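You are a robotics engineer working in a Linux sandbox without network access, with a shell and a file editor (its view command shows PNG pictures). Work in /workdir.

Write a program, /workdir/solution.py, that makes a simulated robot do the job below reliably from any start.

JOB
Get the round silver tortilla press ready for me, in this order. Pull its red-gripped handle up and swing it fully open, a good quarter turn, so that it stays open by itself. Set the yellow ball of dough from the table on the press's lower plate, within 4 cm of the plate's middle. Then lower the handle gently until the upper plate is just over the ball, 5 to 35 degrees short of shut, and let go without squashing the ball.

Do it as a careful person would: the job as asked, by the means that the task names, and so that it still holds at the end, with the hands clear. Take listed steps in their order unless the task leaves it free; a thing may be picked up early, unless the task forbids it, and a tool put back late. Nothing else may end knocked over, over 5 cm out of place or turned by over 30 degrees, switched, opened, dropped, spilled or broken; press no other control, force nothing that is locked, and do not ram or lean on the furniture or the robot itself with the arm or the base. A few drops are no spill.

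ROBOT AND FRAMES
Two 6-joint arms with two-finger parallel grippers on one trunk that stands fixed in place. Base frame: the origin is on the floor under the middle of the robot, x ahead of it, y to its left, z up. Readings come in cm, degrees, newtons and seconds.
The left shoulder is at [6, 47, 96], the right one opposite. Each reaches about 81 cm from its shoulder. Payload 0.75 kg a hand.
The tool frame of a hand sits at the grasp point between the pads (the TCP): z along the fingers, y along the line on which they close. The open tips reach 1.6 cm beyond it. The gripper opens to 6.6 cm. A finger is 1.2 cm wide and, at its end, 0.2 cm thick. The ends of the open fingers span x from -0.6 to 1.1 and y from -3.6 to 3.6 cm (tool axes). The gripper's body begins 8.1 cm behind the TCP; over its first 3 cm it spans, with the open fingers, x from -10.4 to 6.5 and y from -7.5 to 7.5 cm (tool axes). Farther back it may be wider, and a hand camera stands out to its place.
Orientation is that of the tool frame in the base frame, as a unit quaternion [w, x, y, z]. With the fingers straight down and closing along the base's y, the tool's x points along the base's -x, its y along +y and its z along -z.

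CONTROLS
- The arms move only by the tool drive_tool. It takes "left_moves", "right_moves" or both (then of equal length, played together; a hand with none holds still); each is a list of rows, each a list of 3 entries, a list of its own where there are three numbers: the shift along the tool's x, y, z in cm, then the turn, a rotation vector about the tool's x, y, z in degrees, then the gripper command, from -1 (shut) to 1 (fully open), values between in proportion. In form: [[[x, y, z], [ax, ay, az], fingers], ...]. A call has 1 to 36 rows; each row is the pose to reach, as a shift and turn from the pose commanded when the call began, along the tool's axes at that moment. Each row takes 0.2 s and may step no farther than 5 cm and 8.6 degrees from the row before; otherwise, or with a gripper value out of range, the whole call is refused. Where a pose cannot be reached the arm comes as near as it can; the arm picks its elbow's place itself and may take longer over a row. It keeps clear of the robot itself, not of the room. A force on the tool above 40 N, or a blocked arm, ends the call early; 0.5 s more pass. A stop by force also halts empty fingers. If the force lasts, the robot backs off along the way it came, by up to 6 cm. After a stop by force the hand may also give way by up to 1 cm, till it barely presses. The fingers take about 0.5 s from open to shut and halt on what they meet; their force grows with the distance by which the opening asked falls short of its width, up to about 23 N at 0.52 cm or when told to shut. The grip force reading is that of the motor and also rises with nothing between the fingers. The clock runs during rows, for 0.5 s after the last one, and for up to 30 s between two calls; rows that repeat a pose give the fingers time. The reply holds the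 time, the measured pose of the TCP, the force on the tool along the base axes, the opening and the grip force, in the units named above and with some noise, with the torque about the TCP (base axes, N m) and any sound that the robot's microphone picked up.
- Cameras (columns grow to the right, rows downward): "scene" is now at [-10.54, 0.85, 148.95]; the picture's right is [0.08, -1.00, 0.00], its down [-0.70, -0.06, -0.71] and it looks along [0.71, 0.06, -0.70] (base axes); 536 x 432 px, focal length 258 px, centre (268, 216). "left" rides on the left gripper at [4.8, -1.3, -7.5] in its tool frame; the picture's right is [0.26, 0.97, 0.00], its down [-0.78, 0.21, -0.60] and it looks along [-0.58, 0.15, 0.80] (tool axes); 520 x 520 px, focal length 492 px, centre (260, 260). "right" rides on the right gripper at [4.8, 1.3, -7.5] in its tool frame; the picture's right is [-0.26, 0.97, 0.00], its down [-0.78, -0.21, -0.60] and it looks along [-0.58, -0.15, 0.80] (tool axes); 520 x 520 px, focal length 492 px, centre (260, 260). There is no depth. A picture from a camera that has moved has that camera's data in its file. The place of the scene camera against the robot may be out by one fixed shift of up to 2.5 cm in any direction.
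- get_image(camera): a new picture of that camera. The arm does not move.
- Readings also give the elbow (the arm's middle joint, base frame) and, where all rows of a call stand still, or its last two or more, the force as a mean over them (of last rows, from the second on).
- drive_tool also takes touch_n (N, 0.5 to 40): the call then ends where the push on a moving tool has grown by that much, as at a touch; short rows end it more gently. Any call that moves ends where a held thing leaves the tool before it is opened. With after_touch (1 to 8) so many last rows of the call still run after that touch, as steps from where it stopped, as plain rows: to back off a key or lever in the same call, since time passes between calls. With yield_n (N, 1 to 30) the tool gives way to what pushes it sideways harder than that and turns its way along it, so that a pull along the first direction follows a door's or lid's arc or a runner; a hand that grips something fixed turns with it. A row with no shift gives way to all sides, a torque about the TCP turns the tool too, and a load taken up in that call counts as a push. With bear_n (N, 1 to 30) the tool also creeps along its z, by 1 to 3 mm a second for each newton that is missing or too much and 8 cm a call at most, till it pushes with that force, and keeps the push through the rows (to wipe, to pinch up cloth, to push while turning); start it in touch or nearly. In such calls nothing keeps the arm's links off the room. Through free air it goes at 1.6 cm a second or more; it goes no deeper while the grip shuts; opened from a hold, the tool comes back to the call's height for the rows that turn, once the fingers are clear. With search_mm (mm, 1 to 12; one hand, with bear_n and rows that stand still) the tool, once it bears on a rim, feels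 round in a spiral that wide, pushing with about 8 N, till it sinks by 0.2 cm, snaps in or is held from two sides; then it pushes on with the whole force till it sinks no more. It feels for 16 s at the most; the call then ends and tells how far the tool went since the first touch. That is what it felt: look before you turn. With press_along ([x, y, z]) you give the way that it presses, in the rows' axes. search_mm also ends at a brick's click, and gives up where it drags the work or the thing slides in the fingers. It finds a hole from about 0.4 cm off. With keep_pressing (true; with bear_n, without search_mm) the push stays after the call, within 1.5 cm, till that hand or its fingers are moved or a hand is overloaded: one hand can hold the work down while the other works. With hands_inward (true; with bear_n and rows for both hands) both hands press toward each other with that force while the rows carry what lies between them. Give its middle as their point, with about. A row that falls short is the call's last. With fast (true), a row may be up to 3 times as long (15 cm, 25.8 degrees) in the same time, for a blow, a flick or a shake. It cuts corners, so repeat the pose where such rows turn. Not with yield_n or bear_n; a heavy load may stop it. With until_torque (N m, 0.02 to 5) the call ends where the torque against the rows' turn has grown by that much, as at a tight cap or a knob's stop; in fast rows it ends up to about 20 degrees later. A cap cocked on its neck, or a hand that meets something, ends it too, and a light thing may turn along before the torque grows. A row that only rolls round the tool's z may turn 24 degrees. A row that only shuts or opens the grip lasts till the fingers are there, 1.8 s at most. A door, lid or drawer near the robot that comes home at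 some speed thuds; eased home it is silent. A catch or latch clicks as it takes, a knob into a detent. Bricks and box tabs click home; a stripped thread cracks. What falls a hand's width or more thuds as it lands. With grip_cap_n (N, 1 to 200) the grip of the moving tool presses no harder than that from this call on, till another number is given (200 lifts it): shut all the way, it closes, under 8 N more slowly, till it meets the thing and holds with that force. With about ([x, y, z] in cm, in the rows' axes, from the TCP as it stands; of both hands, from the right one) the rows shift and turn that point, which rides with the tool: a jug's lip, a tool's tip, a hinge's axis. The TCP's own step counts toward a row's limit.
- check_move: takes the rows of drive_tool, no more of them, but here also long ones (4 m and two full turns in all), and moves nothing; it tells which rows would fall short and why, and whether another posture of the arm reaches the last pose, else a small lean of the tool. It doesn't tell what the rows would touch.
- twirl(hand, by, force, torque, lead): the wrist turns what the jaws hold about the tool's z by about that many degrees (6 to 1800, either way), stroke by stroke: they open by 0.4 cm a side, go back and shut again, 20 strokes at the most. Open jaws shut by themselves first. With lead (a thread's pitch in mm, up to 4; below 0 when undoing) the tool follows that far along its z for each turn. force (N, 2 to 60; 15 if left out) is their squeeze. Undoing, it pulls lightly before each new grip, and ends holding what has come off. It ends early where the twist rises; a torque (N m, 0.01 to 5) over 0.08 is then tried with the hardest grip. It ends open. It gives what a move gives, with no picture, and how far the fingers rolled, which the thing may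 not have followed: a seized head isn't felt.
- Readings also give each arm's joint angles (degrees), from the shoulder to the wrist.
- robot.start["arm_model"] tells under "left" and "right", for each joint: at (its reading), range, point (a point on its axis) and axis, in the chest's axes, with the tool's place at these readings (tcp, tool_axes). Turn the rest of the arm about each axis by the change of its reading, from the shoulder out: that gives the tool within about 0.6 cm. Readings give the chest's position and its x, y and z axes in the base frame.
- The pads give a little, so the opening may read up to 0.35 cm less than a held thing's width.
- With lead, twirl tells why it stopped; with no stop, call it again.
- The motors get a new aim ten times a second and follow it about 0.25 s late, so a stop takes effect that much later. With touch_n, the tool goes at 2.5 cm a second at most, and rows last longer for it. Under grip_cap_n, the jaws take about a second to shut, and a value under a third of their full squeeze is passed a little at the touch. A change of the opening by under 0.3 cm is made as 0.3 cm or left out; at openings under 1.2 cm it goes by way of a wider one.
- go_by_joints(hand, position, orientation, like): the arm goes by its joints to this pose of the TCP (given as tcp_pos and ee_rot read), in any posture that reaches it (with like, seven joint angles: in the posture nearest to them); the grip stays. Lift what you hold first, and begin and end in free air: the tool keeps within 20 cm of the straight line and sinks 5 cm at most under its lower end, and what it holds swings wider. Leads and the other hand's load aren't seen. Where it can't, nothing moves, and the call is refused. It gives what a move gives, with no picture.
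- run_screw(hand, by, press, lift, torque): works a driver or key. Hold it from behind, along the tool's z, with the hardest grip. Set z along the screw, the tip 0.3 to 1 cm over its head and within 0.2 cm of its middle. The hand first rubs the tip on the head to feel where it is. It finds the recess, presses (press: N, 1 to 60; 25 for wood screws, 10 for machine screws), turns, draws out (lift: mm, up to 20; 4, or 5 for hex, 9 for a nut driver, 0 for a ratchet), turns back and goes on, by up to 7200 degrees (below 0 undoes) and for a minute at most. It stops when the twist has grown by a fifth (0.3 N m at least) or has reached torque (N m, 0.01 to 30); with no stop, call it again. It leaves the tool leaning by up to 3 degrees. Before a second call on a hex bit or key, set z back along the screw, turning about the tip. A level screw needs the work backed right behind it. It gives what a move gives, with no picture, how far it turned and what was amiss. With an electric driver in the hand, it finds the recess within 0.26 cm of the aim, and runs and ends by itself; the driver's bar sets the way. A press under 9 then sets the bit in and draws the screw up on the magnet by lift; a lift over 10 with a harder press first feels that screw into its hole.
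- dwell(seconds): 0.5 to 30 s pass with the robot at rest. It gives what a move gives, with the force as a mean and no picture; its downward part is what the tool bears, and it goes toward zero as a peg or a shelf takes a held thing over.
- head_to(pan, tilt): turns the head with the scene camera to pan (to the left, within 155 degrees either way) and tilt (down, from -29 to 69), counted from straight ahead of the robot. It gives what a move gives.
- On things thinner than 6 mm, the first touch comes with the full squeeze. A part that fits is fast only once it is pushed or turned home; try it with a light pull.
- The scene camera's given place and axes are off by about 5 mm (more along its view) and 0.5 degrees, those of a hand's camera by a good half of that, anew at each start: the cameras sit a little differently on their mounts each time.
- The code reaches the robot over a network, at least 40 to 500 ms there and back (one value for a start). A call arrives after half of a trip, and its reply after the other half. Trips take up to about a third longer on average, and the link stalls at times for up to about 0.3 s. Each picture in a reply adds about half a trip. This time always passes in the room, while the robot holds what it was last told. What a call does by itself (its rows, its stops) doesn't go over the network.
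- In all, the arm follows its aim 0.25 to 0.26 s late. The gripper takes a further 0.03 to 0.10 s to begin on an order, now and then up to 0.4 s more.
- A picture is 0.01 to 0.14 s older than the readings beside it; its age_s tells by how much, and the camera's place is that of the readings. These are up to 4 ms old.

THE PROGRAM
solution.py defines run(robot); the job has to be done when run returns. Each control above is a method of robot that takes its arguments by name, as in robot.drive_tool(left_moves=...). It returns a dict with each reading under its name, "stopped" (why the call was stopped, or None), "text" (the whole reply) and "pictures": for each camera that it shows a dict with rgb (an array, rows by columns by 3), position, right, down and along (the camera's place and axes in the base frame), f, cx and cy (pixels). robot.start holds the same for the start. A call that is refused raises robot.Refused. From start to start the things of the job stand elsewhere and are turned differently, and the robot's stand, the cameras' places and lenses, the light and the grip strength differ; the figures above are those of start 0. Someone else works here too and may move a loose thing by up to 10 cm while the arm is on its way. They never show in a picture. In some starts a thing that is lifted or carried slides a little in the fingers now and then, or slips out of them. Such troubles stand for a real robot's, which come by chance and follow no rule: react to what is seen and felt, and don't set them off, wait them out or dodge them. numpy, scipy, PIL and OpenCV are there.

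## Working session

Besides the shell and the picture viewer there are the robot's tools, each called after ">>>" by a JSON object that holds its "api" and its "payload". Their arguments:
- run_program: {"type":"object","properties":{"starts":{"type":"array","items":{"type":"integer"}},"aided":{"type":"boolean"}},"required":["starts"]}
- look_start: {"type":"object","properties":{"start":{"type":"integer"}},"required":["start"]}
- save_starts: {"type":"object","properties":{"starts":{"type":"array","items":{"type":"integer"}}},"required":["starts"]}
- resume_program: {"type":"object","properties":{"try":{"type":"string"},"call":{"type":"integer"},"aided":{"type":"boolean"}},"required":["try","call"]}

Start 0 reads:
t: 0.0
left_tcp_pos: [26.5, 11.98, 116.85]
left_ee_rot: [-0.003, -0.001, 1.0, 0.005]
left_ft_force: [0.4, -1.4, 0.9]
left_torque: [-0.01, 0.03, -0.03]
left_gripper_width: 6.61
left_grasp_force: 0.1
left_joint angles: [59.7, 16.3, 0.0, 46.6, 0.0, 117.8, 59.7]
left_elbow: [13.09, 34.78, 123.08]
right_tcp_pos: [27.11, -10.42, 116.82]
right_ee_rot: [-0.003, -0.002, 1.0, -0.005]
right_ft_force: [-1.1, -0.8, -0.6]
right_torque: [0.03, -0.03, 0.04]
right_gripper_width: 6.61
right_grasp_force: 0.1
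right_joint angles: [60.0, 21.4, 0.0, 38.5, 0.1, 120.7, 59.8]
right_elbow: [14.3, -32.7, 121.82]
chest position: [-0.0, -0.02, 95.99]
chest axes: [[1.0, 0.0004, 0.0], [-0.0004, 1.0, 0.0], [0.0, 0.0, 1.0]]
head pan, tilt: [4.8, 44.6]
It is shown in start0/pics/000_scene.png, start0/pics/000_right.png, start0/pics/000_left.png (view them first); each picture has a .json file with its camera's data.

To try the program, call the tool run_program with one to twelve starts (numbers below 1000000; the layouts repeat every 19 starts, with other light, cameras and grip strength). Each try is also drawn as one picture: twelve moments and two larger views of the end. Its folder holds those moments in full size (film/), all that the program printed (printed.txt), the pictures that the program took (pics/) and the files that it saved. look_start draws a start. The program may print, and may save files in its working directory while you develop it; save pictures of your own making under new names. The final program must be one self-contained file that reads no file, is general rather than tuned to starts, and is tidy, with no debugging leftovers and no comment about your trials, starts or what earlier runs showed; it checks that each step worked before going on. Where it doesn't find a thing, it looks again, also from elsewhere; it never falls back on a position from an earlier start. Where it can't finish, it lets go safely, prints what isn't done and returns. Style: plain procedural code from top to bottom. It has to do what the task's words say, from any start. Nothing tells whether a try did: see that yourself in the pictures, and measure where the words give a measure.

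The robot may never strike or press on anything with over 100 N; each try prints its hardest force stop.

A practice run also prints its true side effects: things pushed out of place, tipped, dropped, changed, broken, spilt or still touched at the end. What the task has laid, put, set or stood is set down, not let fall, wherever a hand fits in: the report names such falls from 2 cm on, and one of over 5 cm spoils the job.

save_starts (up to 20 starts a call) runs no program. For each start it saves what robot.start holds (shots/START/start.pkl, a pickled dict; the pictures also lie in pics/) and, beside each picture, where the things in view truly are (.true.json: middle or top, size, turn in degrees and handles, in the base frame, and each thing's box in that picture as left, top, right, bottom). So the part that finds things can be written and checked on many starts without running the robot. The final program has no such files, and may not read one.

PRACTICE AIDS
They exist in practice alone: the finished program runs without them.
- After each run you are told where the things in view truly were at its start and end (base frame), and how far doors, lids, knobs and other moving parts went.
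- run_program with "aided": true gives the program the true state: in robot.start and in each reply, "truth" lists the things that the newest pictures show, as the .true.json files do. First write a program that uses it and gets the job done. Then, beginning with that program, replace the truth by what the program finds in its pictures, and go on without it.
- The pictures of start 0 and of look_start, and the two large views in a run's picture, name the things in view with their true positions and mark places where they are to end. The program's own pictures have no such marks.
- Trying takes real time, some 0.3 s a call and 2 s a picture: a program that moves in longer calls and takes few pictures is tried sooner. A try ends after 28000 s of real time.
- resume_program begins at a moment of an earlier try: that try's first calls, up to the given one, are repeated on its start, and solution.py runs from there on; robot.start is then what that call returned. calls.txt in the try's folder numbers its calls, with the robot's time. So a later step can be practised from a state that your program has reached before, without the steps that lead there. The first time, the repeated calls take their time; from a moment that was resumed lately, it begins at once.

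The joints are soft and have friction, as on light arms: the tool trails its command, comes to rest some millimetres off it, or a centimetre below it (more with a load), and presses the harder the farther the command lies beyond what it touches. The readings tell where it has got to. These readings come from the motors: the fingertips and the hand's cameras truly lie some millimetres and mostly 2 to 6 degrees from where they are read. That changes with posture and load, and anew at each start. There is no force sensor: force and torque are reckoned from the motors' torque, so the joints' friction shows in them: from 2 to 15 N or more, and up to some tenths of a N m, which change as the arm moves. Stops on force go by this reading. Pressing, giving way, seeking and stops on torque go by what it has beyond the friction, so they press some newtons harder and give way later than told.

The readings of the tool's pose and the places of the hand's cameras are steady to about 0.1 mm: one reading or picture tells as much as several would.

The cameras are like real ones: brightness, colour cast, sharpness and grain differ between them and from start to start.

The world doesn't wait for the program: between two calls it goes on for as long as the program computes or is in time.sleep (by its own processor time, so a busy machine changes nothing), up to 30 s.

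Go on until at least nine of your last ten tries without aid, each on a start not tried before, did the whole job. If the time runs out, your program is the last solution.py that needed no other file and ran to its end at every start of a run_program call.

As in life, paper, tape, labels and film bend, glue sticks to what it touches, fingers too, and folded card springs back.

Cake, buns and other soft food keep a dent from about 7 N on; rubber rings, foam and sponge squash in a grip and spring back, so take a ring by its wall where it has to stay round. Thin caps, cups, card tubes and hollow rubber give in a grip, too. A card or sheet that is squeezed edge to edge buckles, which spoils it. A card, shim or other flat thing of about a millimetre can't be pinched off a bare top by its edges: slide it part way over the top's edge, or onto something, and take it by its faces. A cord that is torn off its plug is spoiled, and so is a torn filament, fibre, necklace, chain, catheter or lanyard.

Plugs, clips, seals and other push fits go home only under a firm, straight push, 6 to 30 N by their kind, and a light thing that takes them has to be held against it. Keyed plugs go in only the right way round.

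```bash
cd /workdir; ls -laR . | head -50; cat start0/pics/*.json; nproc; python3 -c "import cv2, scipy, numpy, sys; print(cv2.__version__, scipy.__version__, numpy.__version__, sys.version)"
```

```text
.:
total 16
drwxr-xr-x  4 agent agent 4096 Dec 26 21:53 .
drwxr-xr-x 22 root  root  4096 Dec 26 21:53 ..
drwxr-xr-x  2 agent agent 4096 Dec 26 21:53 pics
drwxr-xr-x  3 agent agent 4096 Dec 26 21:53 start0

./pics:
total 8
drwxr-xr-x 2 agent agent 4096 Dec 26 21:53 .
drwxr-xr-x 4 agent agent 4096 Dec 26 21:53 ..

./start0:
total 12
drwxr-xr-x 3 agent agent 4096 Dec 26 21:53 .
drwxr-xr-x 4 agent agent 4096 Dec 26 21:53 ..
drwxr-xr-x 2 agent agent 4096 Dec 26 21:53 pics

./start0/pics:
total 1192
drwxr-xr-x 2 agent agent   4096 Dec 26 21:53 .
drwxr-xr-x 3 agent agent   4096 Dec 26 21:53 ..
-rw-r--r-- 1 agent agent    195 Jan  1  1970 000_left.json
-rw-r--r-- 1 agent agent 392888 Jan  1  1970 000_left.png
-rw-r--r-- 1 agent agent    198 Jan  1  1970 000_right.json
-rw-r--r-- 1 agent agent 393844 Jan  1  1970 000_right.png
-rw-r--r-- 1 agent agent    196 Jan  1  1970 000_scene.json
-rw-r--r-- 1 agent agent 408811 Jan  1  1970 000_scene.png
{"position": [21.73, 10.65, 124.28], "right": [-0.2575, 0.9662, 0.0113], "down": [0.7781, 0.2004, 0.5954], "along": [0.573, 0.1621, -0.8034], "f": 492.0, "cx": 260.0, "cy": 260.0, "age_s": 0.032}{"position": [22.39, -9.03, 124.38], "right": [0.2533, 0.9674, -0.0113], "down": [0.7794, -0.1972, 0.5947], "along": [0.5729, -0.1595, -0.8039], "f": 492.0, "cx": 260.0, "cy": 260.0, "age_s": 0.024}{"position": [-10.54, 0.85, 148.95], "right": [0.0839, -0.9965, 0.0], "down": [-0.6998, -0.0589, -0.7119], "along": [0.7094, 0.0597, -0.7023], "f": 258.4, "cx": 268.0, "cy": 216.0, "age_s": 0.038}2
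4.12.0 1.16.1 2.3.5 3.13.15 (main, Aug  5 2026, 12:25:43) [GCC 15.3.0]
```

View /workdir/start0/pics/000_scene.png

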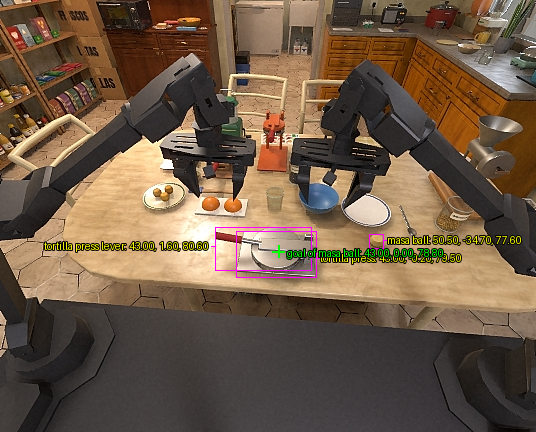

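View /workdir/start0/pics/000_right.png

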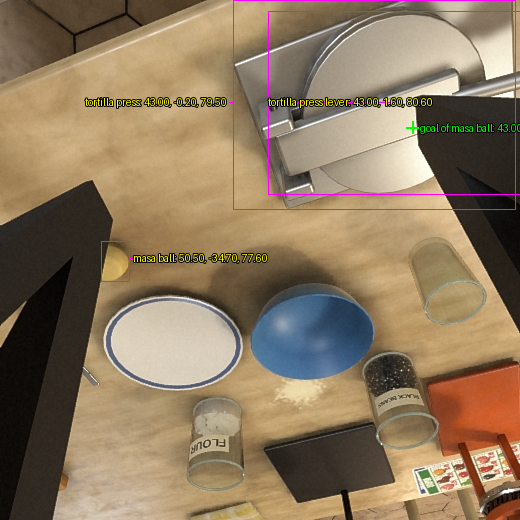

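View /workdir/start0/pics/000_left.png

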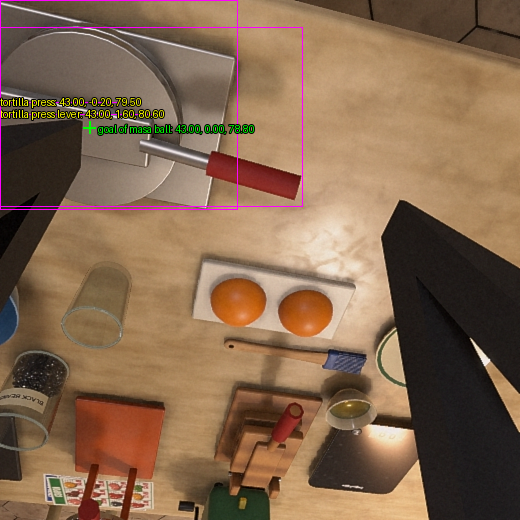

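>>> {"api": "save_starts", "payload": {"starts": [0,1,2,3,4,5,6,7,8,9,10,11,12,13,14,15,16,17,18]}}

```text
shots/0: start.pkl, pics/000_scene.true.json, pics/000_right.true.json, pics/000_left.true.json
shots/1: start.pkl, pics/000_scene.true.json, pics/000_right.true.json, pics/000_left.true.json
shots/2: start.pkl, pics/000_scene.true.json, pics/000_right.true.json, pics/000_left.true.json
shots/3: start.pkl, pics/000_scene.true.json, pics/000_right.true.json, pics/000_left.true.json
shots/4: start.pkl, pics/000_scene.true.json, pics/000_right.true.json, pics/000_left.true.json
shots/5: start.pkl, pics/000_scene.true.json, pics/000_right.true.json, pics/000_left.true.json
shots/6: start.pkl, pics/000_scene.true.json, pics/000_right.true.json, pics/000_left.true.json
shots/7: start.pkl, pics/000_scene.true.json, pics/000_right.true.json, pics/000_left.true.json
shots/8: start.pkl, pics/000_scene.true.json, pics/000_right.true.json, pics/000_left.true.json
shots/9: start.pkl, pics/000_scene.true.json, pics/000_right.true.json, pics/000_left.true.json
shots/10: start.pkl, pics/000_scene.true.json, pics/000_right.true.json, pics/000_left.true.json
shots/11: start.pkl, pics/000_scene.true.json, pics/000_right.true.json, pics/000_left.true.json
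shots/12: start.pkl, pics/000_scene.true.json, pics/000_right.true.json, pics/000_left.true.json
shots/13: start.pkl, pics/000_scene.true.json, pics/000_right.true.json, pics/000_left.true.json
shots/14: start.pkl, pics/000_scene.true.json, pics/000_right.true.json, pics/000_left.true.json
shots/15: start.pkl, pics/000_scene.true.json, pics/000_right.true.json, pics/000_left.true.json
shots/16: start.pkl, pics/000_scene.true.json, pics/000_right.true.json, pics/000_left.true.json
shots/17: start.pkl, pics/000_scene.true.json, pics/000_right.true.json, pics/000_left.true.json
shots/18: start.pkl, pics/000_scene.true.json, pics/000_right.true.json, pics/000_left.true.json
```

```bash
cd /workdir; ls -R shots/0; cat shots/0/pics/000_scene.true.json; echo; python3 -c "
import pickle,pprint
d=pickle.load(open('shots/0/start.pkl','rb'))
for k,v in d.items():
    if k=='pictures':
        for c,p in v.items():
            print(c,{a:(b if a!='rgb' else b.shape) for a,b in p.items()})
    else:
        print(k); pprint.pprint(v,width=200)
"
```

```text
shots/0:
pics
start.pkl

shots/0/pics:
000_left.json
000_left.png
000_left.true.json
000_right.json
000_right.png
000_right.true.json
000_scene.json
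000_scene.png
000_scene.true.json
{"time_s": 0.0, "things": [{"name": "tortilla press lever", "centre": [43.0, 1.6, 80.6], "handles": [[43.0, 16.0, 83.3]], "moves": "turns", "axis": [1.0, 0.0, 0.0], "pivot": [43.0, -10.3, 80.0], "now": -0.0, "shut_open": [0.0, 105.0], "box": [215, 227, 311, 270]}, {"name": "masa ball", "centre": [50.5, -34.7, 77.6], "size": [4.7, 4.7, 3.2], "yaw": 137.0, "tilt": 0, "foot_top_z": [76.0, 79.2], "box": [369, 234, 383, 248]}, {"name": "tortilla press plate", "top": [43.0, 0.0, 78.8], "size": [11.9, 11.9], "yaw": -180.0}, {"name": "tortilla press", "centre": [43.0, -0.2, 79.5], "size": [17.0, 25.2, 7.0], "yaw": -180.0, "tilt": 0, "foot_top_z": [76.0, 83.0], "box": [236, 231, 316, 277]}]}
stopped
None
text
('t: 0.0\n'
 'left_tcp_pos: [26.5, 11.98, 116.85]\n'
 'left_ee_rot: [-0.003, -0.001, 1.0, 0.005]\n'
 'left_ft_force: [0.4, -1.4, 0.9]\n'
 'left_torque: [-0.01, 0.03, -0.03]\n'
 'left_gripper_width: 6.61\n'
 'left_grasp_force: 0.1\n'
 'left_joint angles: [59.7, 16.3, 0.0, 46.6, 0.0, 117.8, 59.7]\n'
 'left_elbow: [13.09, 34.78, 123.08]\n'
 'right_tcp_pos: [27.11, -10.42, 116.82]\n'
 'right_ee_rot: [-0.003, -0.002, 1.0, -0.005]\n'
 'right_ft_force: [-1.1, -0.8, -0.6]\n'
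 'right_torque: [0.03, -0.03, 0.04]\n'
 'right_gripper_width: 6.61\n'
 'right_grasp_force: 0.1\n'
 'right_joint angles: [60.0, 21.4, 0.0, 38.5, 0.1, 120.7, 59.8]\n'
 'right_elbow: [14.3, -32.7, 121.82]\n'
 'chest position: [-0.0, -0.02, 95.99]\n'
 'chest axes: [[1.0, 0.0004, 0.0], [-0.0004, 1.0, 0.0], [0.0, 0.0, 1.0]]\n'
 'head pan, tilt: [4.8, 44.6]')
t
0.0
left_tcp_pos
[26.5, 11.98, 116.85]
left_ee_rot
[-0.003, -0.001, 1.0, 0.005]
left_ft_force
[0.4, -1.4, 0.9]
left_torque
[-0.01, 0.03, -0.03]
left_gripper_width
6.61
left_grasp_force
0.1
left_joint angles
[59.7, 16.3, 0.0, 46.6, 0.0, 117.8, 59.7]
left_elbow
[13.09, 34.78, 123.08]
right_tcp_pos
[27.11, -10.42, 116.82]
right_ee_rot
[-0.003, -0.002, 1.0, -0.005]
right_ft_force
[-1.1, -0.8, -0.6]
right_torque
[0.03, -0.03, 0.04]
right_gripper_width
6.61
right_grasp_force
0.1
right_joint angles
[60.0, 21.4, 0.0, 38.5, 0.1, 120.7, 59.8]
right_elbow
[14.3, -32.7, 121.82]
chest position
[-0.0, -0.02, 95.99]
chest axes
[[1.0, 0.0004, 0.0], [-0.0004, 1.0, 0.0], [0.0, 0.0, 1.0]]
head pan, tilt
[4.8, 44.6]
scene {'position': array([-10.54,   0.85, 148.95]), 'right': array([ 0.0839, -0.9965,  0.    ]), 'down': array([-0.6998, -0.0589, -0.7119]), 'along': array([ 0.7094,  0.0597, -0.7023]), 'f': 258.4, 'cx': 268.0, 'cy': 216.0, 'age_s': 0.038, 'rgb': (432, 536, 3)}
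right {'position': array([ 22.39,  -9.03, 124.38]), 'right': array([ 0.2533,  0.9674, -0.0113]), 'down': array([ 0.7794, -0.1972,  0.5947]), 'along': array([ 0.5729, -0.1595, -0.8039]), 'f': 492.0, 'cx': 260.0, 'cy': 260.0, 'age_s': 0.024, 'rgb': (520, 520, 3)}
left {'position': array([ 21.73,  10.65, 124.28]), 'right': array([-0.2575,  0.9662,  0.0113]), 'down': array([0.7781, 0.2004, 0.5954]), 'along': array([ 0.573 ,  0.1621, -0.8034]), 'f': 492.0, 'cx': 260.0, 'cy': 260.0, 'age_s': 0.032, 'rgb': (520, 520, 3)}
arm_model
{'left': {'at': [59.66, 16.29, 0.0, 46.59, -0.02, 117.84, 59.7],
          'axis': [[0.0, 0.0, -1.0], [0.8631, 0.5051, 0.0], [0.0, 0.0, 0.0], [0.8631, 0.5051, 0.0], [-0.4495, 0.7682, -0.4558], [0.863, 0.5052, 0.0003], [0.0061, -0.011, 0.9999]],
          'point': [[6.0, 47.0, -4.8], [6.0, 47.0, 0.0], [6.0, 47.0, 0.0], [13.14, 34.8, 27.13], [22.13, 19.44, 36.24], [26.62, 11.76, 40.8], [26.56, 11.87, 30.33]],
          'range': [[-175.0, 175.0], [-104.0, 70.0], [0.0, 0.0], [2.0, 178.0], [-175.0, 175.0], [-105.0, 126.0], [-175.0, 175.0]],
          'slides': [False, False, False, False, False, False, False],
          'tcp': [26.51, 11.98, 20.83],
          'tool_axes': [[-1.0, -0.0016, 0.0053], [-0.0015, 0.9999, 0.011], [-0.0053, 0.011, -0.9999]]},
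 'right': {'at': [59.99, 21.39, 0.0, 38.55, 0.08, 120.74, 59.85],
           'axis': [[0.0, 0.0, 1.0], [-0.866, 0.5001, 0.0], [0.0, 0.0, 0.0], [-0.866, 0.5001, 0.0], [0.4328, 0.7494, 0.501], [-0.8663, 0.4995, 0.0012], [-0.0069, -0.0097, -0.9999]],
           'point': [[6.0, -47.0, -4.81], [6.0, -47.0, 0.0], [6.0, -47.0, 0.0], [14.24, -32.72, 25.76], [22.9, -17.74, 35.78], [27.23, -10.24, 40.79], [27.16, -10.34, 30.32]],
           'range': [[-175.0, 175.0], [-104.0, 70.0], [0.0, 0.0], [2.0, 178.0], [-175.0, 175.0], [-105.0, 126.0], [-175.0, 175.0]],
           'slides': [False, False, False, False, False, False, False],
           'tcp': [27.1, -10.43, 20.82],
           'tool_axes': [[-1.0, -0.0024, 0.0061], [-0.0025, 1.0, -0.0096], [-0.0061, -0.0097, -0.9999]]}}
```

```bash
cd /workdir; python3 -c "
import json,pickle,numpy as np
for s in range(19):
    d=pickle.load(open(f'shots/{s}/start.pkl','rb'))
    T={}
    for c in ['scene','left','right']:
        for t in json.load(open(f'shots/{s}/pics/000_{c}.true.json'))['things']:
            T.setdefault(t['name'],t)
    L=T['tortilla press lever'];B=T.get('masa ball');P=T['tortilla press plate'];Q=T['tortilla press']
    print(s,'piv',L['pivot'],'ax',L['axis'],'h',L['handles'],L['shut_open'],'plate',P['top'],P['size'],P['yaw'],Q['size'],Q['foot_top_z'],'| ball',B and (B['centre'],B['size']), list(T.keys())[4:])
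    print('    ',d['chest position'],d['head pan, tilt'],d['pictures']['scene']['position'],d['pictures']['scene']['f'],d['pictures']['left']['f'],d['left_tcp_pos'],d['right_tcp_pos'])
"
python3 -c "
from PIL import Image
for k in range(0,19,6):
    W=Image.new('RGB',(536*3,432*2))
    for i in range(6):
        if k+i<19: W.paste(Image.open(f'/workdir/shots/{k+i}/pics/000_scene.png'),(536*(i%3),432*(i//3)))
    W.save(f'/tmp/sc{k}.png')
"
```

```text
0 piv [43.0, -10.3, 80.0] ax [1.0, 0.0, 0.0] h [[43.0, 16.0, 83.3]] [0.0, 105.0] plate [43.0, 0.0, 78.8] [11.9, 11.9] -180.0 [17.0, 25.2, 7.0] [76.0, 83.0] | ball ([50.5, -34.7, 77.6], [4.7, 4.7, 3.2]) []
     [-0.0, -0.02, 95.99] [4.8, 44.6] [-10.54   0.85 148.95] 258.4 492.0 [26.5, 11.98, 116.85] [27.11, -10.42, 116.82]
1 piv [43.0, -10.3, 80.0] ax [1.0, 0.0, 0.0] h [[43.0, 16.0, 83.3]] [0.0, 105.0] plate [43.0, 0.0, 78.8] [11.9, 11.9] 180.0 [17.0, 25.2, 7.0] [76.0, 83.0] | ball ([46.6, -30.3, 77.6], [4.7, 4.7, 3.2]) []
     [-0.02, -0.01, 96.0] [-6.7, 53.6] [-11.71  -1.07 147.45] 255.7 492.0 [27.12, 10.33, 116.82] [26.46, -11.98, 116.84]
2 piv [38.0, -10.3, 80.0] ax [1.0, 0.0, 0.0] h [[38.0, 16.0, 83.3]] [0.0, 105.0] plate [38.0, 0.0, 78.8] [11.9, 11.9] 180.0 [17.0, 25.2, 7.0] [76.0, 83.0] | ball ([34.2, -21.2, 77.6], [4.7, 4.7, 3.2]) []
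     [-0.02, 0.0, 96.02] [-15.3, 61.1] [-13.06  -2.09 146.34] 207.3 492.0 [30.69, 17.79, 116.86] [30.03, -47.0, 115.84]
3 piv [33.0, -10.3, 80.0] ax [1.0, 0.0, 0.0] h [[33.0, 16.0, 83.3]] [0.0, 105.0] plate [33.0, 0.0, 78.8] [11.9, 11.9] 180.0 [17.0, 25.2, 7.0] [76.0, 83.0] | ball ([41.1, -18.2, 77.6], [4.7, 4.7, 3.2]) ['dried corn canister', 'spoon']
     [0.01, -0.01, 95.98] [7.3, 47.9] [-10.97   1.25 148.39] 219.3 492.0 [26.18, 12.62, 116.88] [30.03, -46.98, 115.82]
4 piv [38.0, -15.3, 80.0] ax [1.0, 0.0, 0.0] h [[38.0, 11.0, 83.3]] [0.0, 105.0] plate [38.0, -5.0, 78.8] [11.9, 11.9] 180.0 [17.0, 25.2, 7.0] [76.0, 83.0] | ball ([41.5, -38.4, 77.6], [4.7, 4.7, 3.2]) []
     [-0.0, 0.0, 96.0] [-0.1, 50.7] [-1.1260e+01 -2.0000e-02  1.4791e+02] 236.2 492.0 [30.02, 46.99, 116.5] [26.17, -12.63, 116.83]Traceback (most recent call last):
  File "<string>", line 9, in <module>
    L=T['tortilla press lever'];B=T.get('masa ball');P=T['tortilla press plate'];Q=T['tortilla press']
                                                                                   ~^^^^^^^^^^^^^^^^^^
KeyError: 'tortilla press'
```

View /tmp/sc0.png

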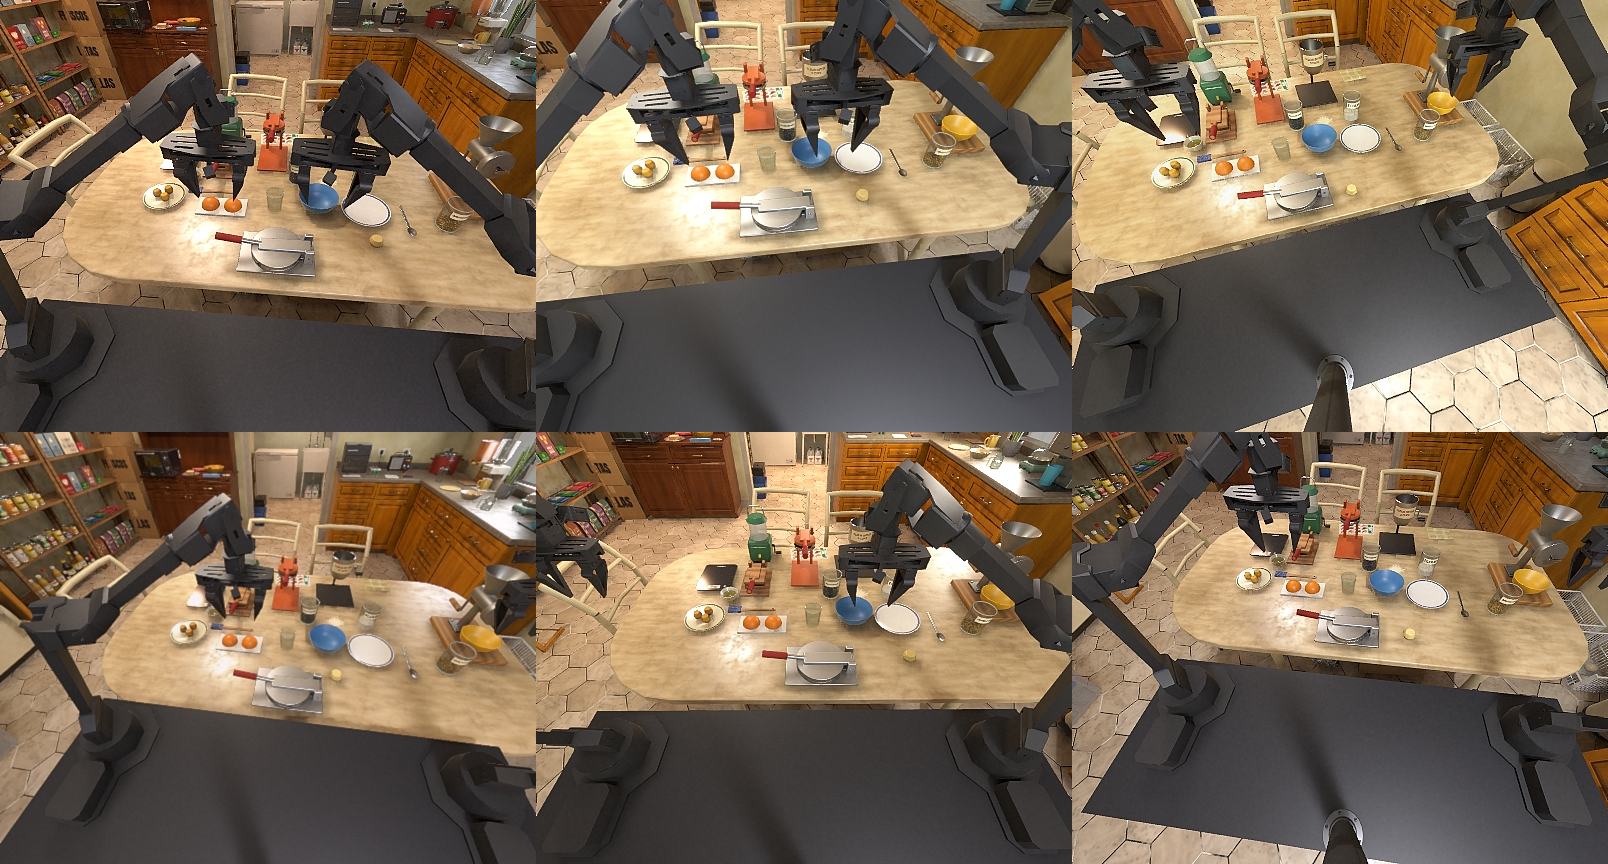

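View /tmp/sc6.png

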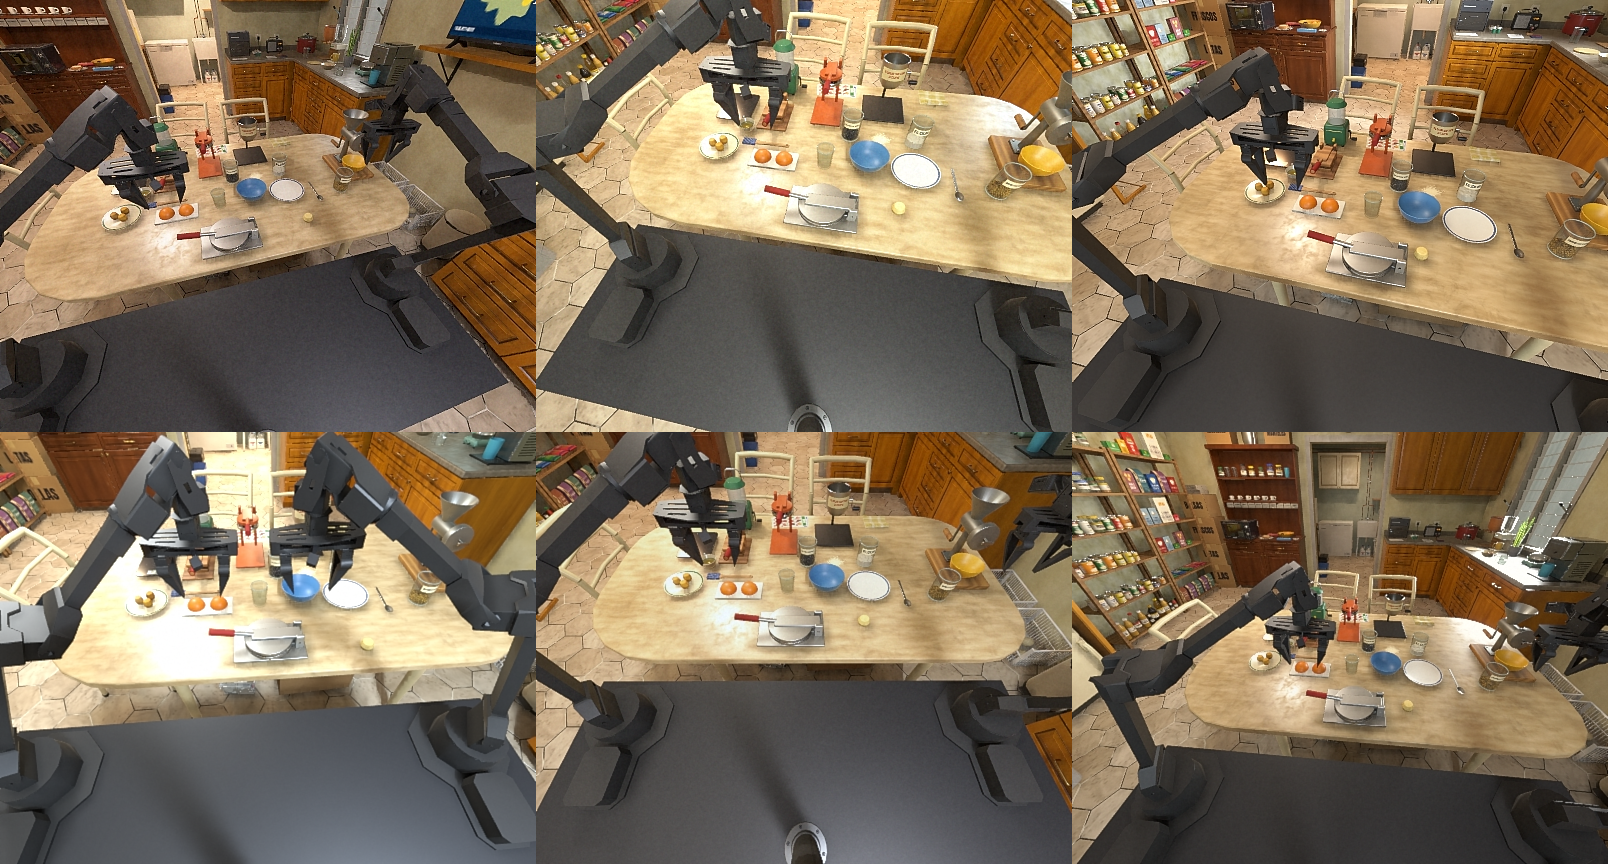

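View /tmp/sc12.png

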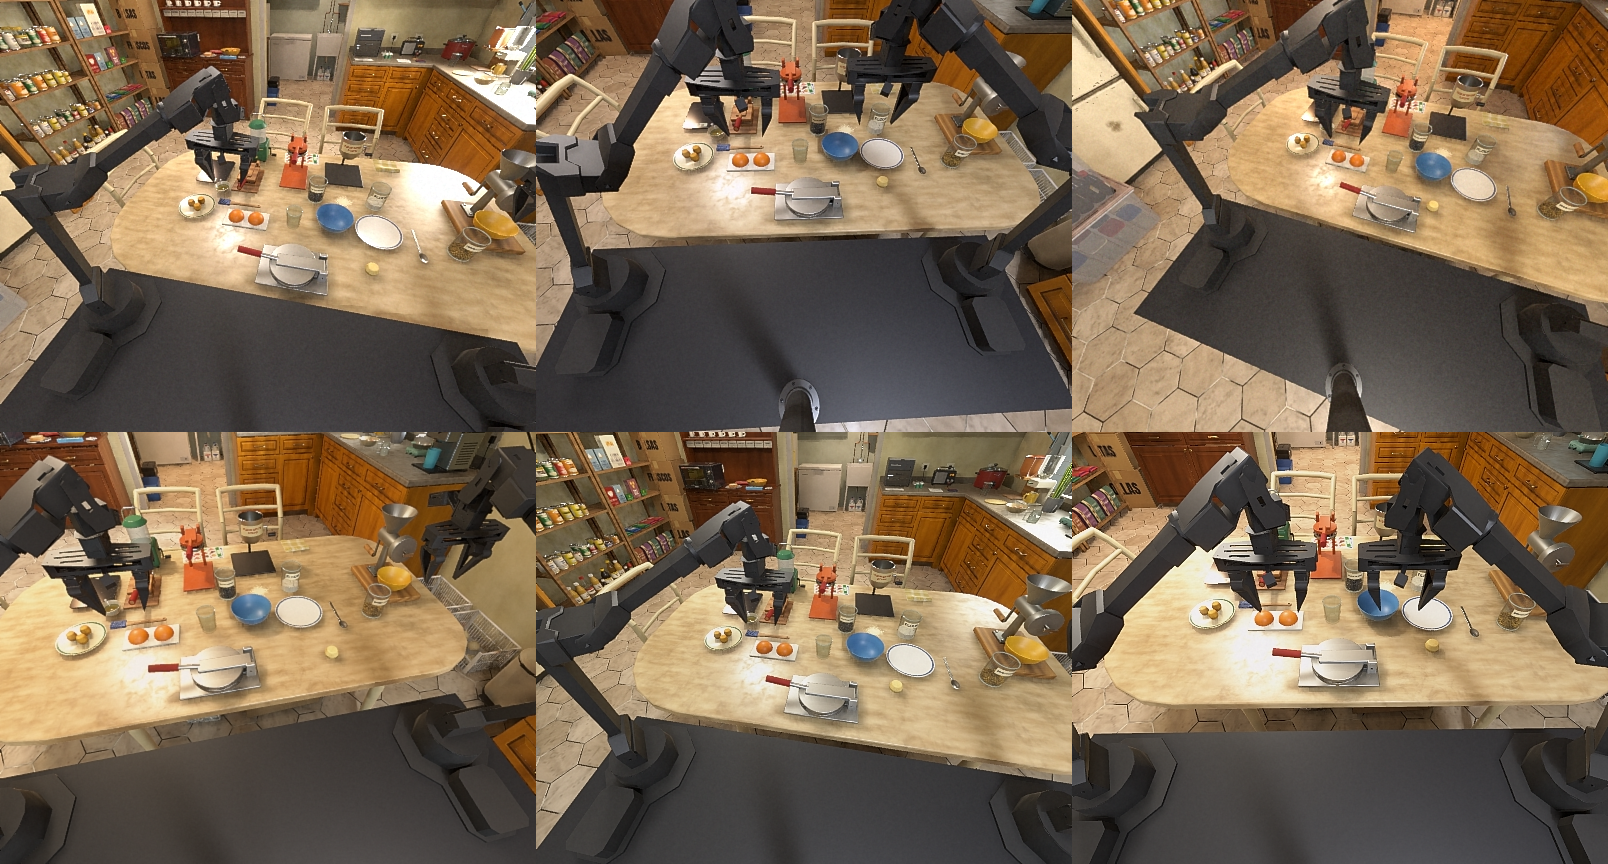

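```bash
cd /workdir; python3 -c "
import json,pickle,numpy as np
for s in range(19):
    d=pickle.load(open(f'shots/{s}/start.pkl','rb'))
    T={}
    for c in ['scene','left','right']:
        for t in json.load(open(f'shots/{s}/pics/000_{c}.true.json'))['things']:
            T.setdefault(t['name'],t)
    L=T['tortilla press lever'];B=T.get('masa ball');P=T.get('tortilla press plate')
    print(s,'piv',L['pivot'],L['axis'],'h',L['handles'][0],P and P['top'],'| ball',B and (B['centre'],B['size']), [k for k in T if 'tortilla' not in k and 'masa' not in k],d['left_tcp_pos'],d['right_tcp_pos'],d['left_ee_rot'],d['right_ee_rot'])
"
python3 -c "
from PIL import Image
W=Image.new('RGB',(520*3,520*2))
for i,(s,c) in enumerate([(1,'left'),(1,'right'),(2,'left'),(3,'left'),(4,'right'),(9,'right')]):
    W.paste(Image.open(f'/workdir/shots/{s}/pics/000_{c}.png'),(520*(i%3),520*(i//3)))
W.save(f'/tmp/a.png')
"
```

```text
0 piv [43.0, -10.3, 80.0] [1.0, 0.0, 0.0] h [43.0, 16.0, 83.3] [43.0, 0.0, 78.8] | ball ([50.5, -34.7, 77.6], [4.7, 4.7, 3.2]) [] [26.5, 11.98, 116.85] [27.11, -10.42, 116.82] [-0.003, -0.001, 1.0, 0.005] [-0.003, -0.002, 1.0, -0.005]
1 piv [43.0, -10.3, 80.0] [1.0, 0.0, 0.0] h [43.0, 16.0, 83.3] [43.0, 0.0, 78.8] | ball ([46.6, -30.3, 77.6], [4.7, 4.7, 3.2]) [] [27.12, 10.33, 116.82] [26.46, -11.98, 116.84] [-0.004, 0.001, 1.0, 0.004] [-0.003, 0.001, 1.0, -0.004]
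2 piv [38.0, -10.3, 80.0] [1.0, 0.0, 0.0] h [38.0, 16.0, 83.3] [38.0, 0.0, 78.8] | ball ([34.2, -21.2, 77.6], [4.7, 4.7, 3.2]) [] [30.69, 17.79, 116.86] [30.03, -47.0, 115.84] [-0.004, 0.001, 1.0, 0.004] [-0.003, -0.002, 1.0, 0.0]
3 piv [33.0, -10.3, 80.0] [1.0, 0.0, 0.0] h [33.0, 16.0, 83.3] [33.0, 0.0, 78.8] | ball ([41.1, -18.2, 77.6], [4.7, 4.7, 3.2]) ['dried corn canister', 'spoon'] [26.18, 12.62, 116.88] [30.03, -46.98, 115.82] [-0.002, 0.0, 1.0, 0.004] [-0.004, 0.002, 1.0, 0.0]
4 piv [38.0, -15.3, 80.0] [1.0, 0.0, 0.0] h [38.0, 11.0, 83.3] [38.0, -5.0, 78.8] | ball ([41.5, -38.4, 77.6], [4.7, 4.7, 3.2]) [] [30.02, 46.99, 116.5] [26.17, -12.63, 116.83] [-0.003, -0.001, 1.0, 0.001] [-0.003, 0.0, 1.0, -0.004]
5 piv [43.0, -5.3, 80.0] [1.0, 0.0, 0.0] h [43.0, 21.0, 83.3] [43.0, 5.0, 78.8] | ball ([42.1, -19.6, 77.6], [4.7, 4.7, 3.2]) [] [29.29, 19.94, 119.5] [30.08, -47.03, 115.81] [-0.003, 0.001, 1.0, 0.004] [-0.003, 0.002, 1.0, -0.001]
6 piv [43.0, -10.3, 80.0] [1.0, 0.0, 0.0] h [43.0, 16.0, 83.3] [43.0, 0.0, 78.8] | ball ([44.4, -37.0, 77.6], [4.7, 4.7, 3.2]) [] [26.18, 12.69, 116.85] [30.09, -47.06, 115.83] [-0.003, 0.0, 1.0, 0.005] [-0.003, -0.001, 1.0, -0.001]
7 piv [38.0, -5.3, 80.0] [1.0, 0.0, 0.0] h [38.0, 21.0, 83.3] [38.0, 5.0, 78.8] | ball ([41.9, -21.6, 77.6], [4.7, 4.7, 3.2]) [] [29.36, 19.85, 116.9] [30.06, -47.03, 115.87] [-0.003, 0.001, 1.0, 0.003] [-0.002, 0.003, 1.0, -0.001]
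8 piv [43.0, -5.3, 80.0] [1.0, 0.0, 0.0] h [43.0, 21.0, 83.3] [43.0, 5.0, 78.8] | ball ([48.3, -12.0, 77.6], [4.7, 4.7, 3.2]) [] [27.44, 22.39, 116.91] [30.08, -47.03, 115.79] [-0.004, 0.001, 1.0, 0.003] [-0.004, -0.001, 1.0, -0.001]
9 piv [48.0, -15.3, 80.0] [1.0, 0.0, 0.0] h [48.0, 11.0, 83.3] [48.0, -5.0, 78.8] | ball ([43.6, -39.2, 77.6], [4.7, 4.7, 3.2]) [] [27.67, 8.77, 116.7] [26.73, -11.2, 116.79] [-0.003, 0.002, 1.0, 0.004] [-0.003, -0.001, 1.0, -0.006]
10 piv [43.0, -5.3, 80.0] [1.0, 0.0, 0.0] h [43.0, 21.0, 83.3] [43.0, 5.0, 78.8] | ball ([46.3, -23.8, 77.6], [4.7, 4.7, 3.2]) [] [30.08, 18.86, 116.85] [30.05, -47.05, 115.79] [-0.003, 0.0, 1.0, 0.004] [-0.005, -0.001, 1.0, -0.001]
11 piv [43.0, -10.3, 80.0] [1.0, 0.0, 0.0] h [43.0, 16.0, 83.3] [43.0, 0.0, 78.8] | ball ([44.9, -22.6, 77.6], [4.7, 4.7, 3.2]) [] [25.88, 13.12, 116.83] [30.03, -47.01, 115.79] [-0.003, 0.0, 1.0, 0.005] [-0.004, -0.001, 1.0, -0.001]
12 piv [33.0, -10.3, 80.0] [1.0, 0.0, 0.0] h [33.0, 16.0, 83.3] [33.0, 0.0, 78.8] | ball ([37.4, -28.6, 77.6], [4.7, 4.7, 3.2]) ['dried corn canister', 'spoon', 'orange half'] [30.19, 18.63, 116.87] [30.06, -46.99, 115.79] [-0.003, 0.0, 1.0, 0.004] [-0.004, 0.002, 1.0, 0.0]
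13 piv [38.0, -15.3, 80.0] [1.0, 0.0, 0.0] h [38.0, 11.0, 83.3] [38.0, -5.0, 78.8] | ball ([45.4, -35.5, 77.6], [4.7, 4.7, 3.2]) [] [27.62, 9.12, 116.79] [30.48, -18.08, 116.87] [-0.003, 0.0, 1.0, 0.005] [-0.003, -0.001, 1.0, -0.005]
14 piv [38.0, -10.3, 80.0] [1.0, 0.0, 0.0] h [38.0, 16.0, 83.3] [38.0, 0.0, 78.8] | ball ([43.8, -17.8, 77.6], [4.7, 4.7, 3.2]) [] [25.09, 14.64, 116.86] [30.06, -47.07, 115.83] [-0.001, 0.0, 1.0, 0.004] [-0.003, 0.0, 1.0, -0.001]
15 piv [43.0, -5.3, 80.0] [1.0, 0.0, 0.0] h [43.0, 21.0, 83.3] [43.0, 5.0, 78.8] | ball ([43.4, -34.3, 77.6], [4.7, 4.7, 3.2]) [] [30.82, 17.56, 116.88] [30.07, -46.97, 115.81] [-0.003, 0.0, 1.0, 0.003] [-0.004, 0.0, 1.0, 0.0]
16 piv [38.0, -5.3, 80.0] [1.0, 0.0, 0.0] h [38.0, 21.0, 83.3] [38.0, 5.0, 78.8] | ball ([46.6, -21.6, 77.6], [4.7, 4.7, 3.2]) [] [29.43, 19.83, 116.91] [30.01, -47.0, 115.83] [-0.003, 0.0, 1.0, 0.003] [-0.003, 0.002, 1.0, 0.0]
17 piv [43.0, -10.3, 80.0] [1.0, 0.0, 0.0] h [43.0, 16.0, 83.3] [43.0, 0.0, 78.8] | ball ([50.1, -32.2, 77.6], [4.7, 4.7, 3.2]) [] [27.1, 10.47, 116.84] [26.85, -11.11, 116.77] [-0.003, 0.0, 1.0, 0.004] [-0.003, 0.0, 1.0, -0.006]
18 piv [43.0, -15.3, 80.0] [1.0, 0.0, 0.0] h [43.0, 11.0, 83.3] [43.0, -5.0, 78.8] | ball ([38.2, -26.2, 77.6], [4.7, 4.7, 3.2]) [] [26.9, 11.02, 116.85] [25.43, -13.96, 116.86] [-0.003, 0.0, 1.0, 0.005] [-0.002, -0.001, 1.0, -0.005]
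```

View /tmp/a.png

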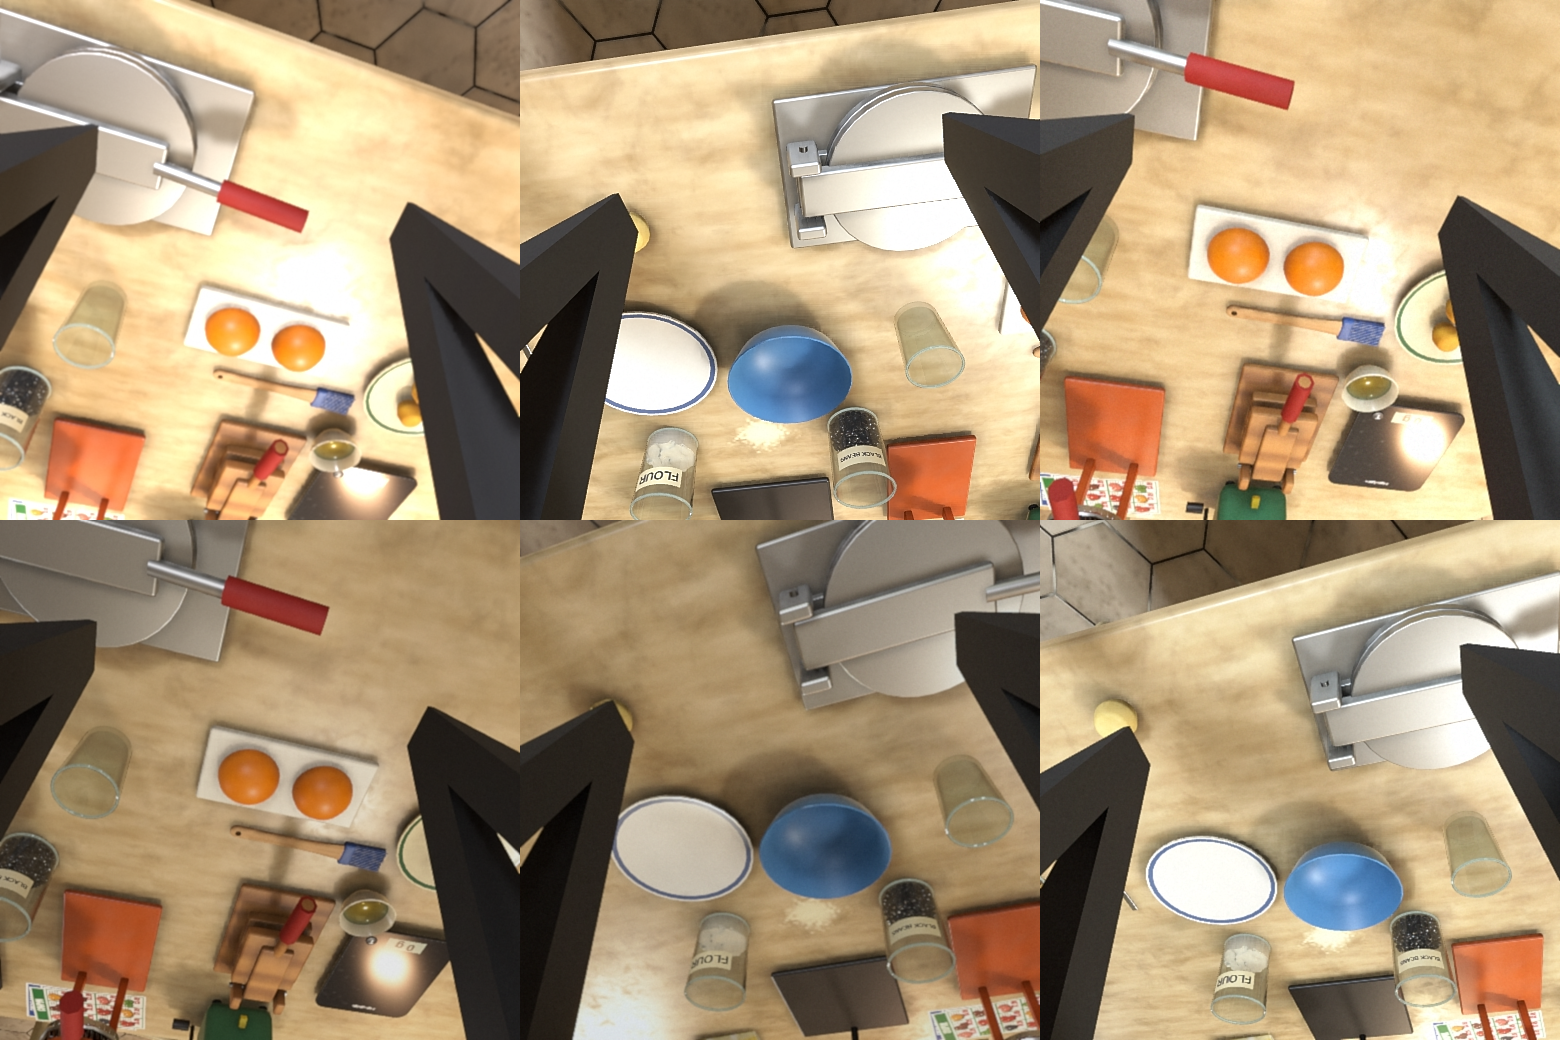

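```bash
mkdir -p /workdir/dev; cd /workdir/dev; cat > kin.py <<'E'
import numpy as np, pickle
from scipy.spatial.transform import Rotation as Rot
def load(s): return pickle.load(open(f'/workdir/shots/{s}/start.pkl','rb'))
def fk(m,q,chest=np.array([0,0,96.])):
    R=np.eye(3);t=np.zeros(3);pts=[];axs=[]
    for a,p,q0,qi in zip(m['axis'],m['point'],m['at'],q):
        a=np.array(a);p=np.array(p)
        pts.append(R@p+t+chest);axs.append(R@a)
        if np.linalg.norm(a)<.5: continue
        r=Rot.from_rotvec(a/np.linalg.norm(a)*np.radians(qi-q0)).as_matrix()
        t=t+R@(p-r@p);R=R@r
    return R@np.array(m['tcp'])+t+chest,R@np.array(m['tool_axes']).T,np.array(pts),np.array(axs)
def ik(m,p,Rt,q0,it=80):
    q=np.array(q0,float);lo,hi=np.array(m['range']).T
    for i in range(it):
        x,R,pts,axs=fk(m,q)
        e=np.r_[p-x,20*Rot.from_matrix(Rt@R.T).as_rotvec()]
        if np.linalg.norm(e)<.02:break
        J=np.r_[np.cross(axs,x-pts).T,20*axs.T]
        dq=J.T@np.linalg.solve(J@J.T+1.0*np.eye(6),e)
        dq*=min(1,.3/np.abs(dq).max())
        q=np.clip(q+np.degrees(dq),lo,hi)
    return q,np.linalg.norm(e)
if __name__=='__main__':
    d=load(0)
    for h in ['left','right']:
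        m=d['arm_model'][h]
        x,R,pts,axs=fk(m,m['at']);print(x,R.round(3))
        print(np.linalg.norm(np.diff(np.r_[pts,[x]],axis=0),axis=1))
        x,R,pts,axs=fk(m,[0]*7);print(x,R.round(2),pts.round(1),axs.round(2))
E
python3 kin.py
cat > ../solution.py <<'E'
import numpy as np, os, sys
def show(tag, r):
    print('==',tag, list(r.keys()), list(r.get('pictures',{}).keys()))
    print(r['text'])
    print(r.get('truth'))
def run(robot):
    print(os.getcwd(), os.listdir('.'), os.path.exists('/workdir/dev/kin.py'), [a for a in dir(robot) if not a.startswith('_')])
    show('start', robot.start)
    r = robot.drive_tool(left_moves=[[[0,0,0],[0,0,0],1]]*2)
    show('still', r)
    r = robot.drive_tool(left_moves=[[[-i*2,i*2,0],[0,0,-8*i],1] for i in range(1,8)])
    show('move', r)
    r = robot.check_move(left_moves=[[[-80,0,0],[0,0,0],1]])
    show('check', r)
    r = robot.get_image(camera='left')
    show('img', r)
    r = robot.head_to(pan=0, tilt=52)
    show('head', r)
    r = robot.go_by_joints(hand='right', position=[35,-35,105], orientation=[0,0,1,0])
    show('joints', r)
    r = robot.dwell(seconds=0.5)
    show('dwell', r)
    r = robot.get_image(camera='right')
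    show('img', r)
E
```

```text
[ 26.51  11.98 116.83] [[-1.    -0.002 -0.005]
 [-0.002  1.     0.011]
 [ 0.005  0.011 -1.   ]]
[ 4.8         0.         30.59177177 19.99354396  9.99680449 10.47074973
  9.50076839]
[ 11.94553841  47.0028417  175.96777232] [[ 1.  0. -0.]
 [-0.  1. -0.]
 [ 0.  0.  1.]] [[  6.   47.   91.2]
 [  6.   47.   96. ]
 [  6.   47.   96. ]
 [ 12.   47.  126. ]
 [ 12.   47.  146. ]
 [ 12.   47.  156. ]
 [ 12.   47.  166.5]] [[ 0.  0. -1.]
 [ 0.  1.  0.]
 [ 0.  0.  0.]
 [ 0.  1.  0.]
 [-0.  0. -1.]
 [ 0.  1.  0.]
 [-0.  0. -1.]]
[ 27.1  -10.43 116.82] [[-1.    -0.002 -0.006]
 [-0.002  1.    -0.01 ]
 [ 0.006 -0.01  -1.   ]]
[ 4.81        0.         30.58420507 19.99490935 10.00494878 10.47071153
  9.50061577]
[ 11.94446848 -47.00186848 175.96980531] [[ 1. -0. -0.]
 [ 0.  1. -0.]
 [ 0.  0.  1.]] [[  6.  -47.   91.2]
 [  6.  -47.   96. ]
 [  6.  -47.   96. ]
 [ 12.  -47.  126. ]
 [ 12.  -47.  146. ]
 [ 12.  -47.  156. ]
 [ 12.  -47.  166.5]] [[ 0.  0.  1.]
 [-0.  1.  0.]
 [ 0.  0.  0.]
 [-0.  1.  0.]
 [-0. -0.  1.]
 [-0.  1.  0.]
 [-0. -0.  1.]]
```

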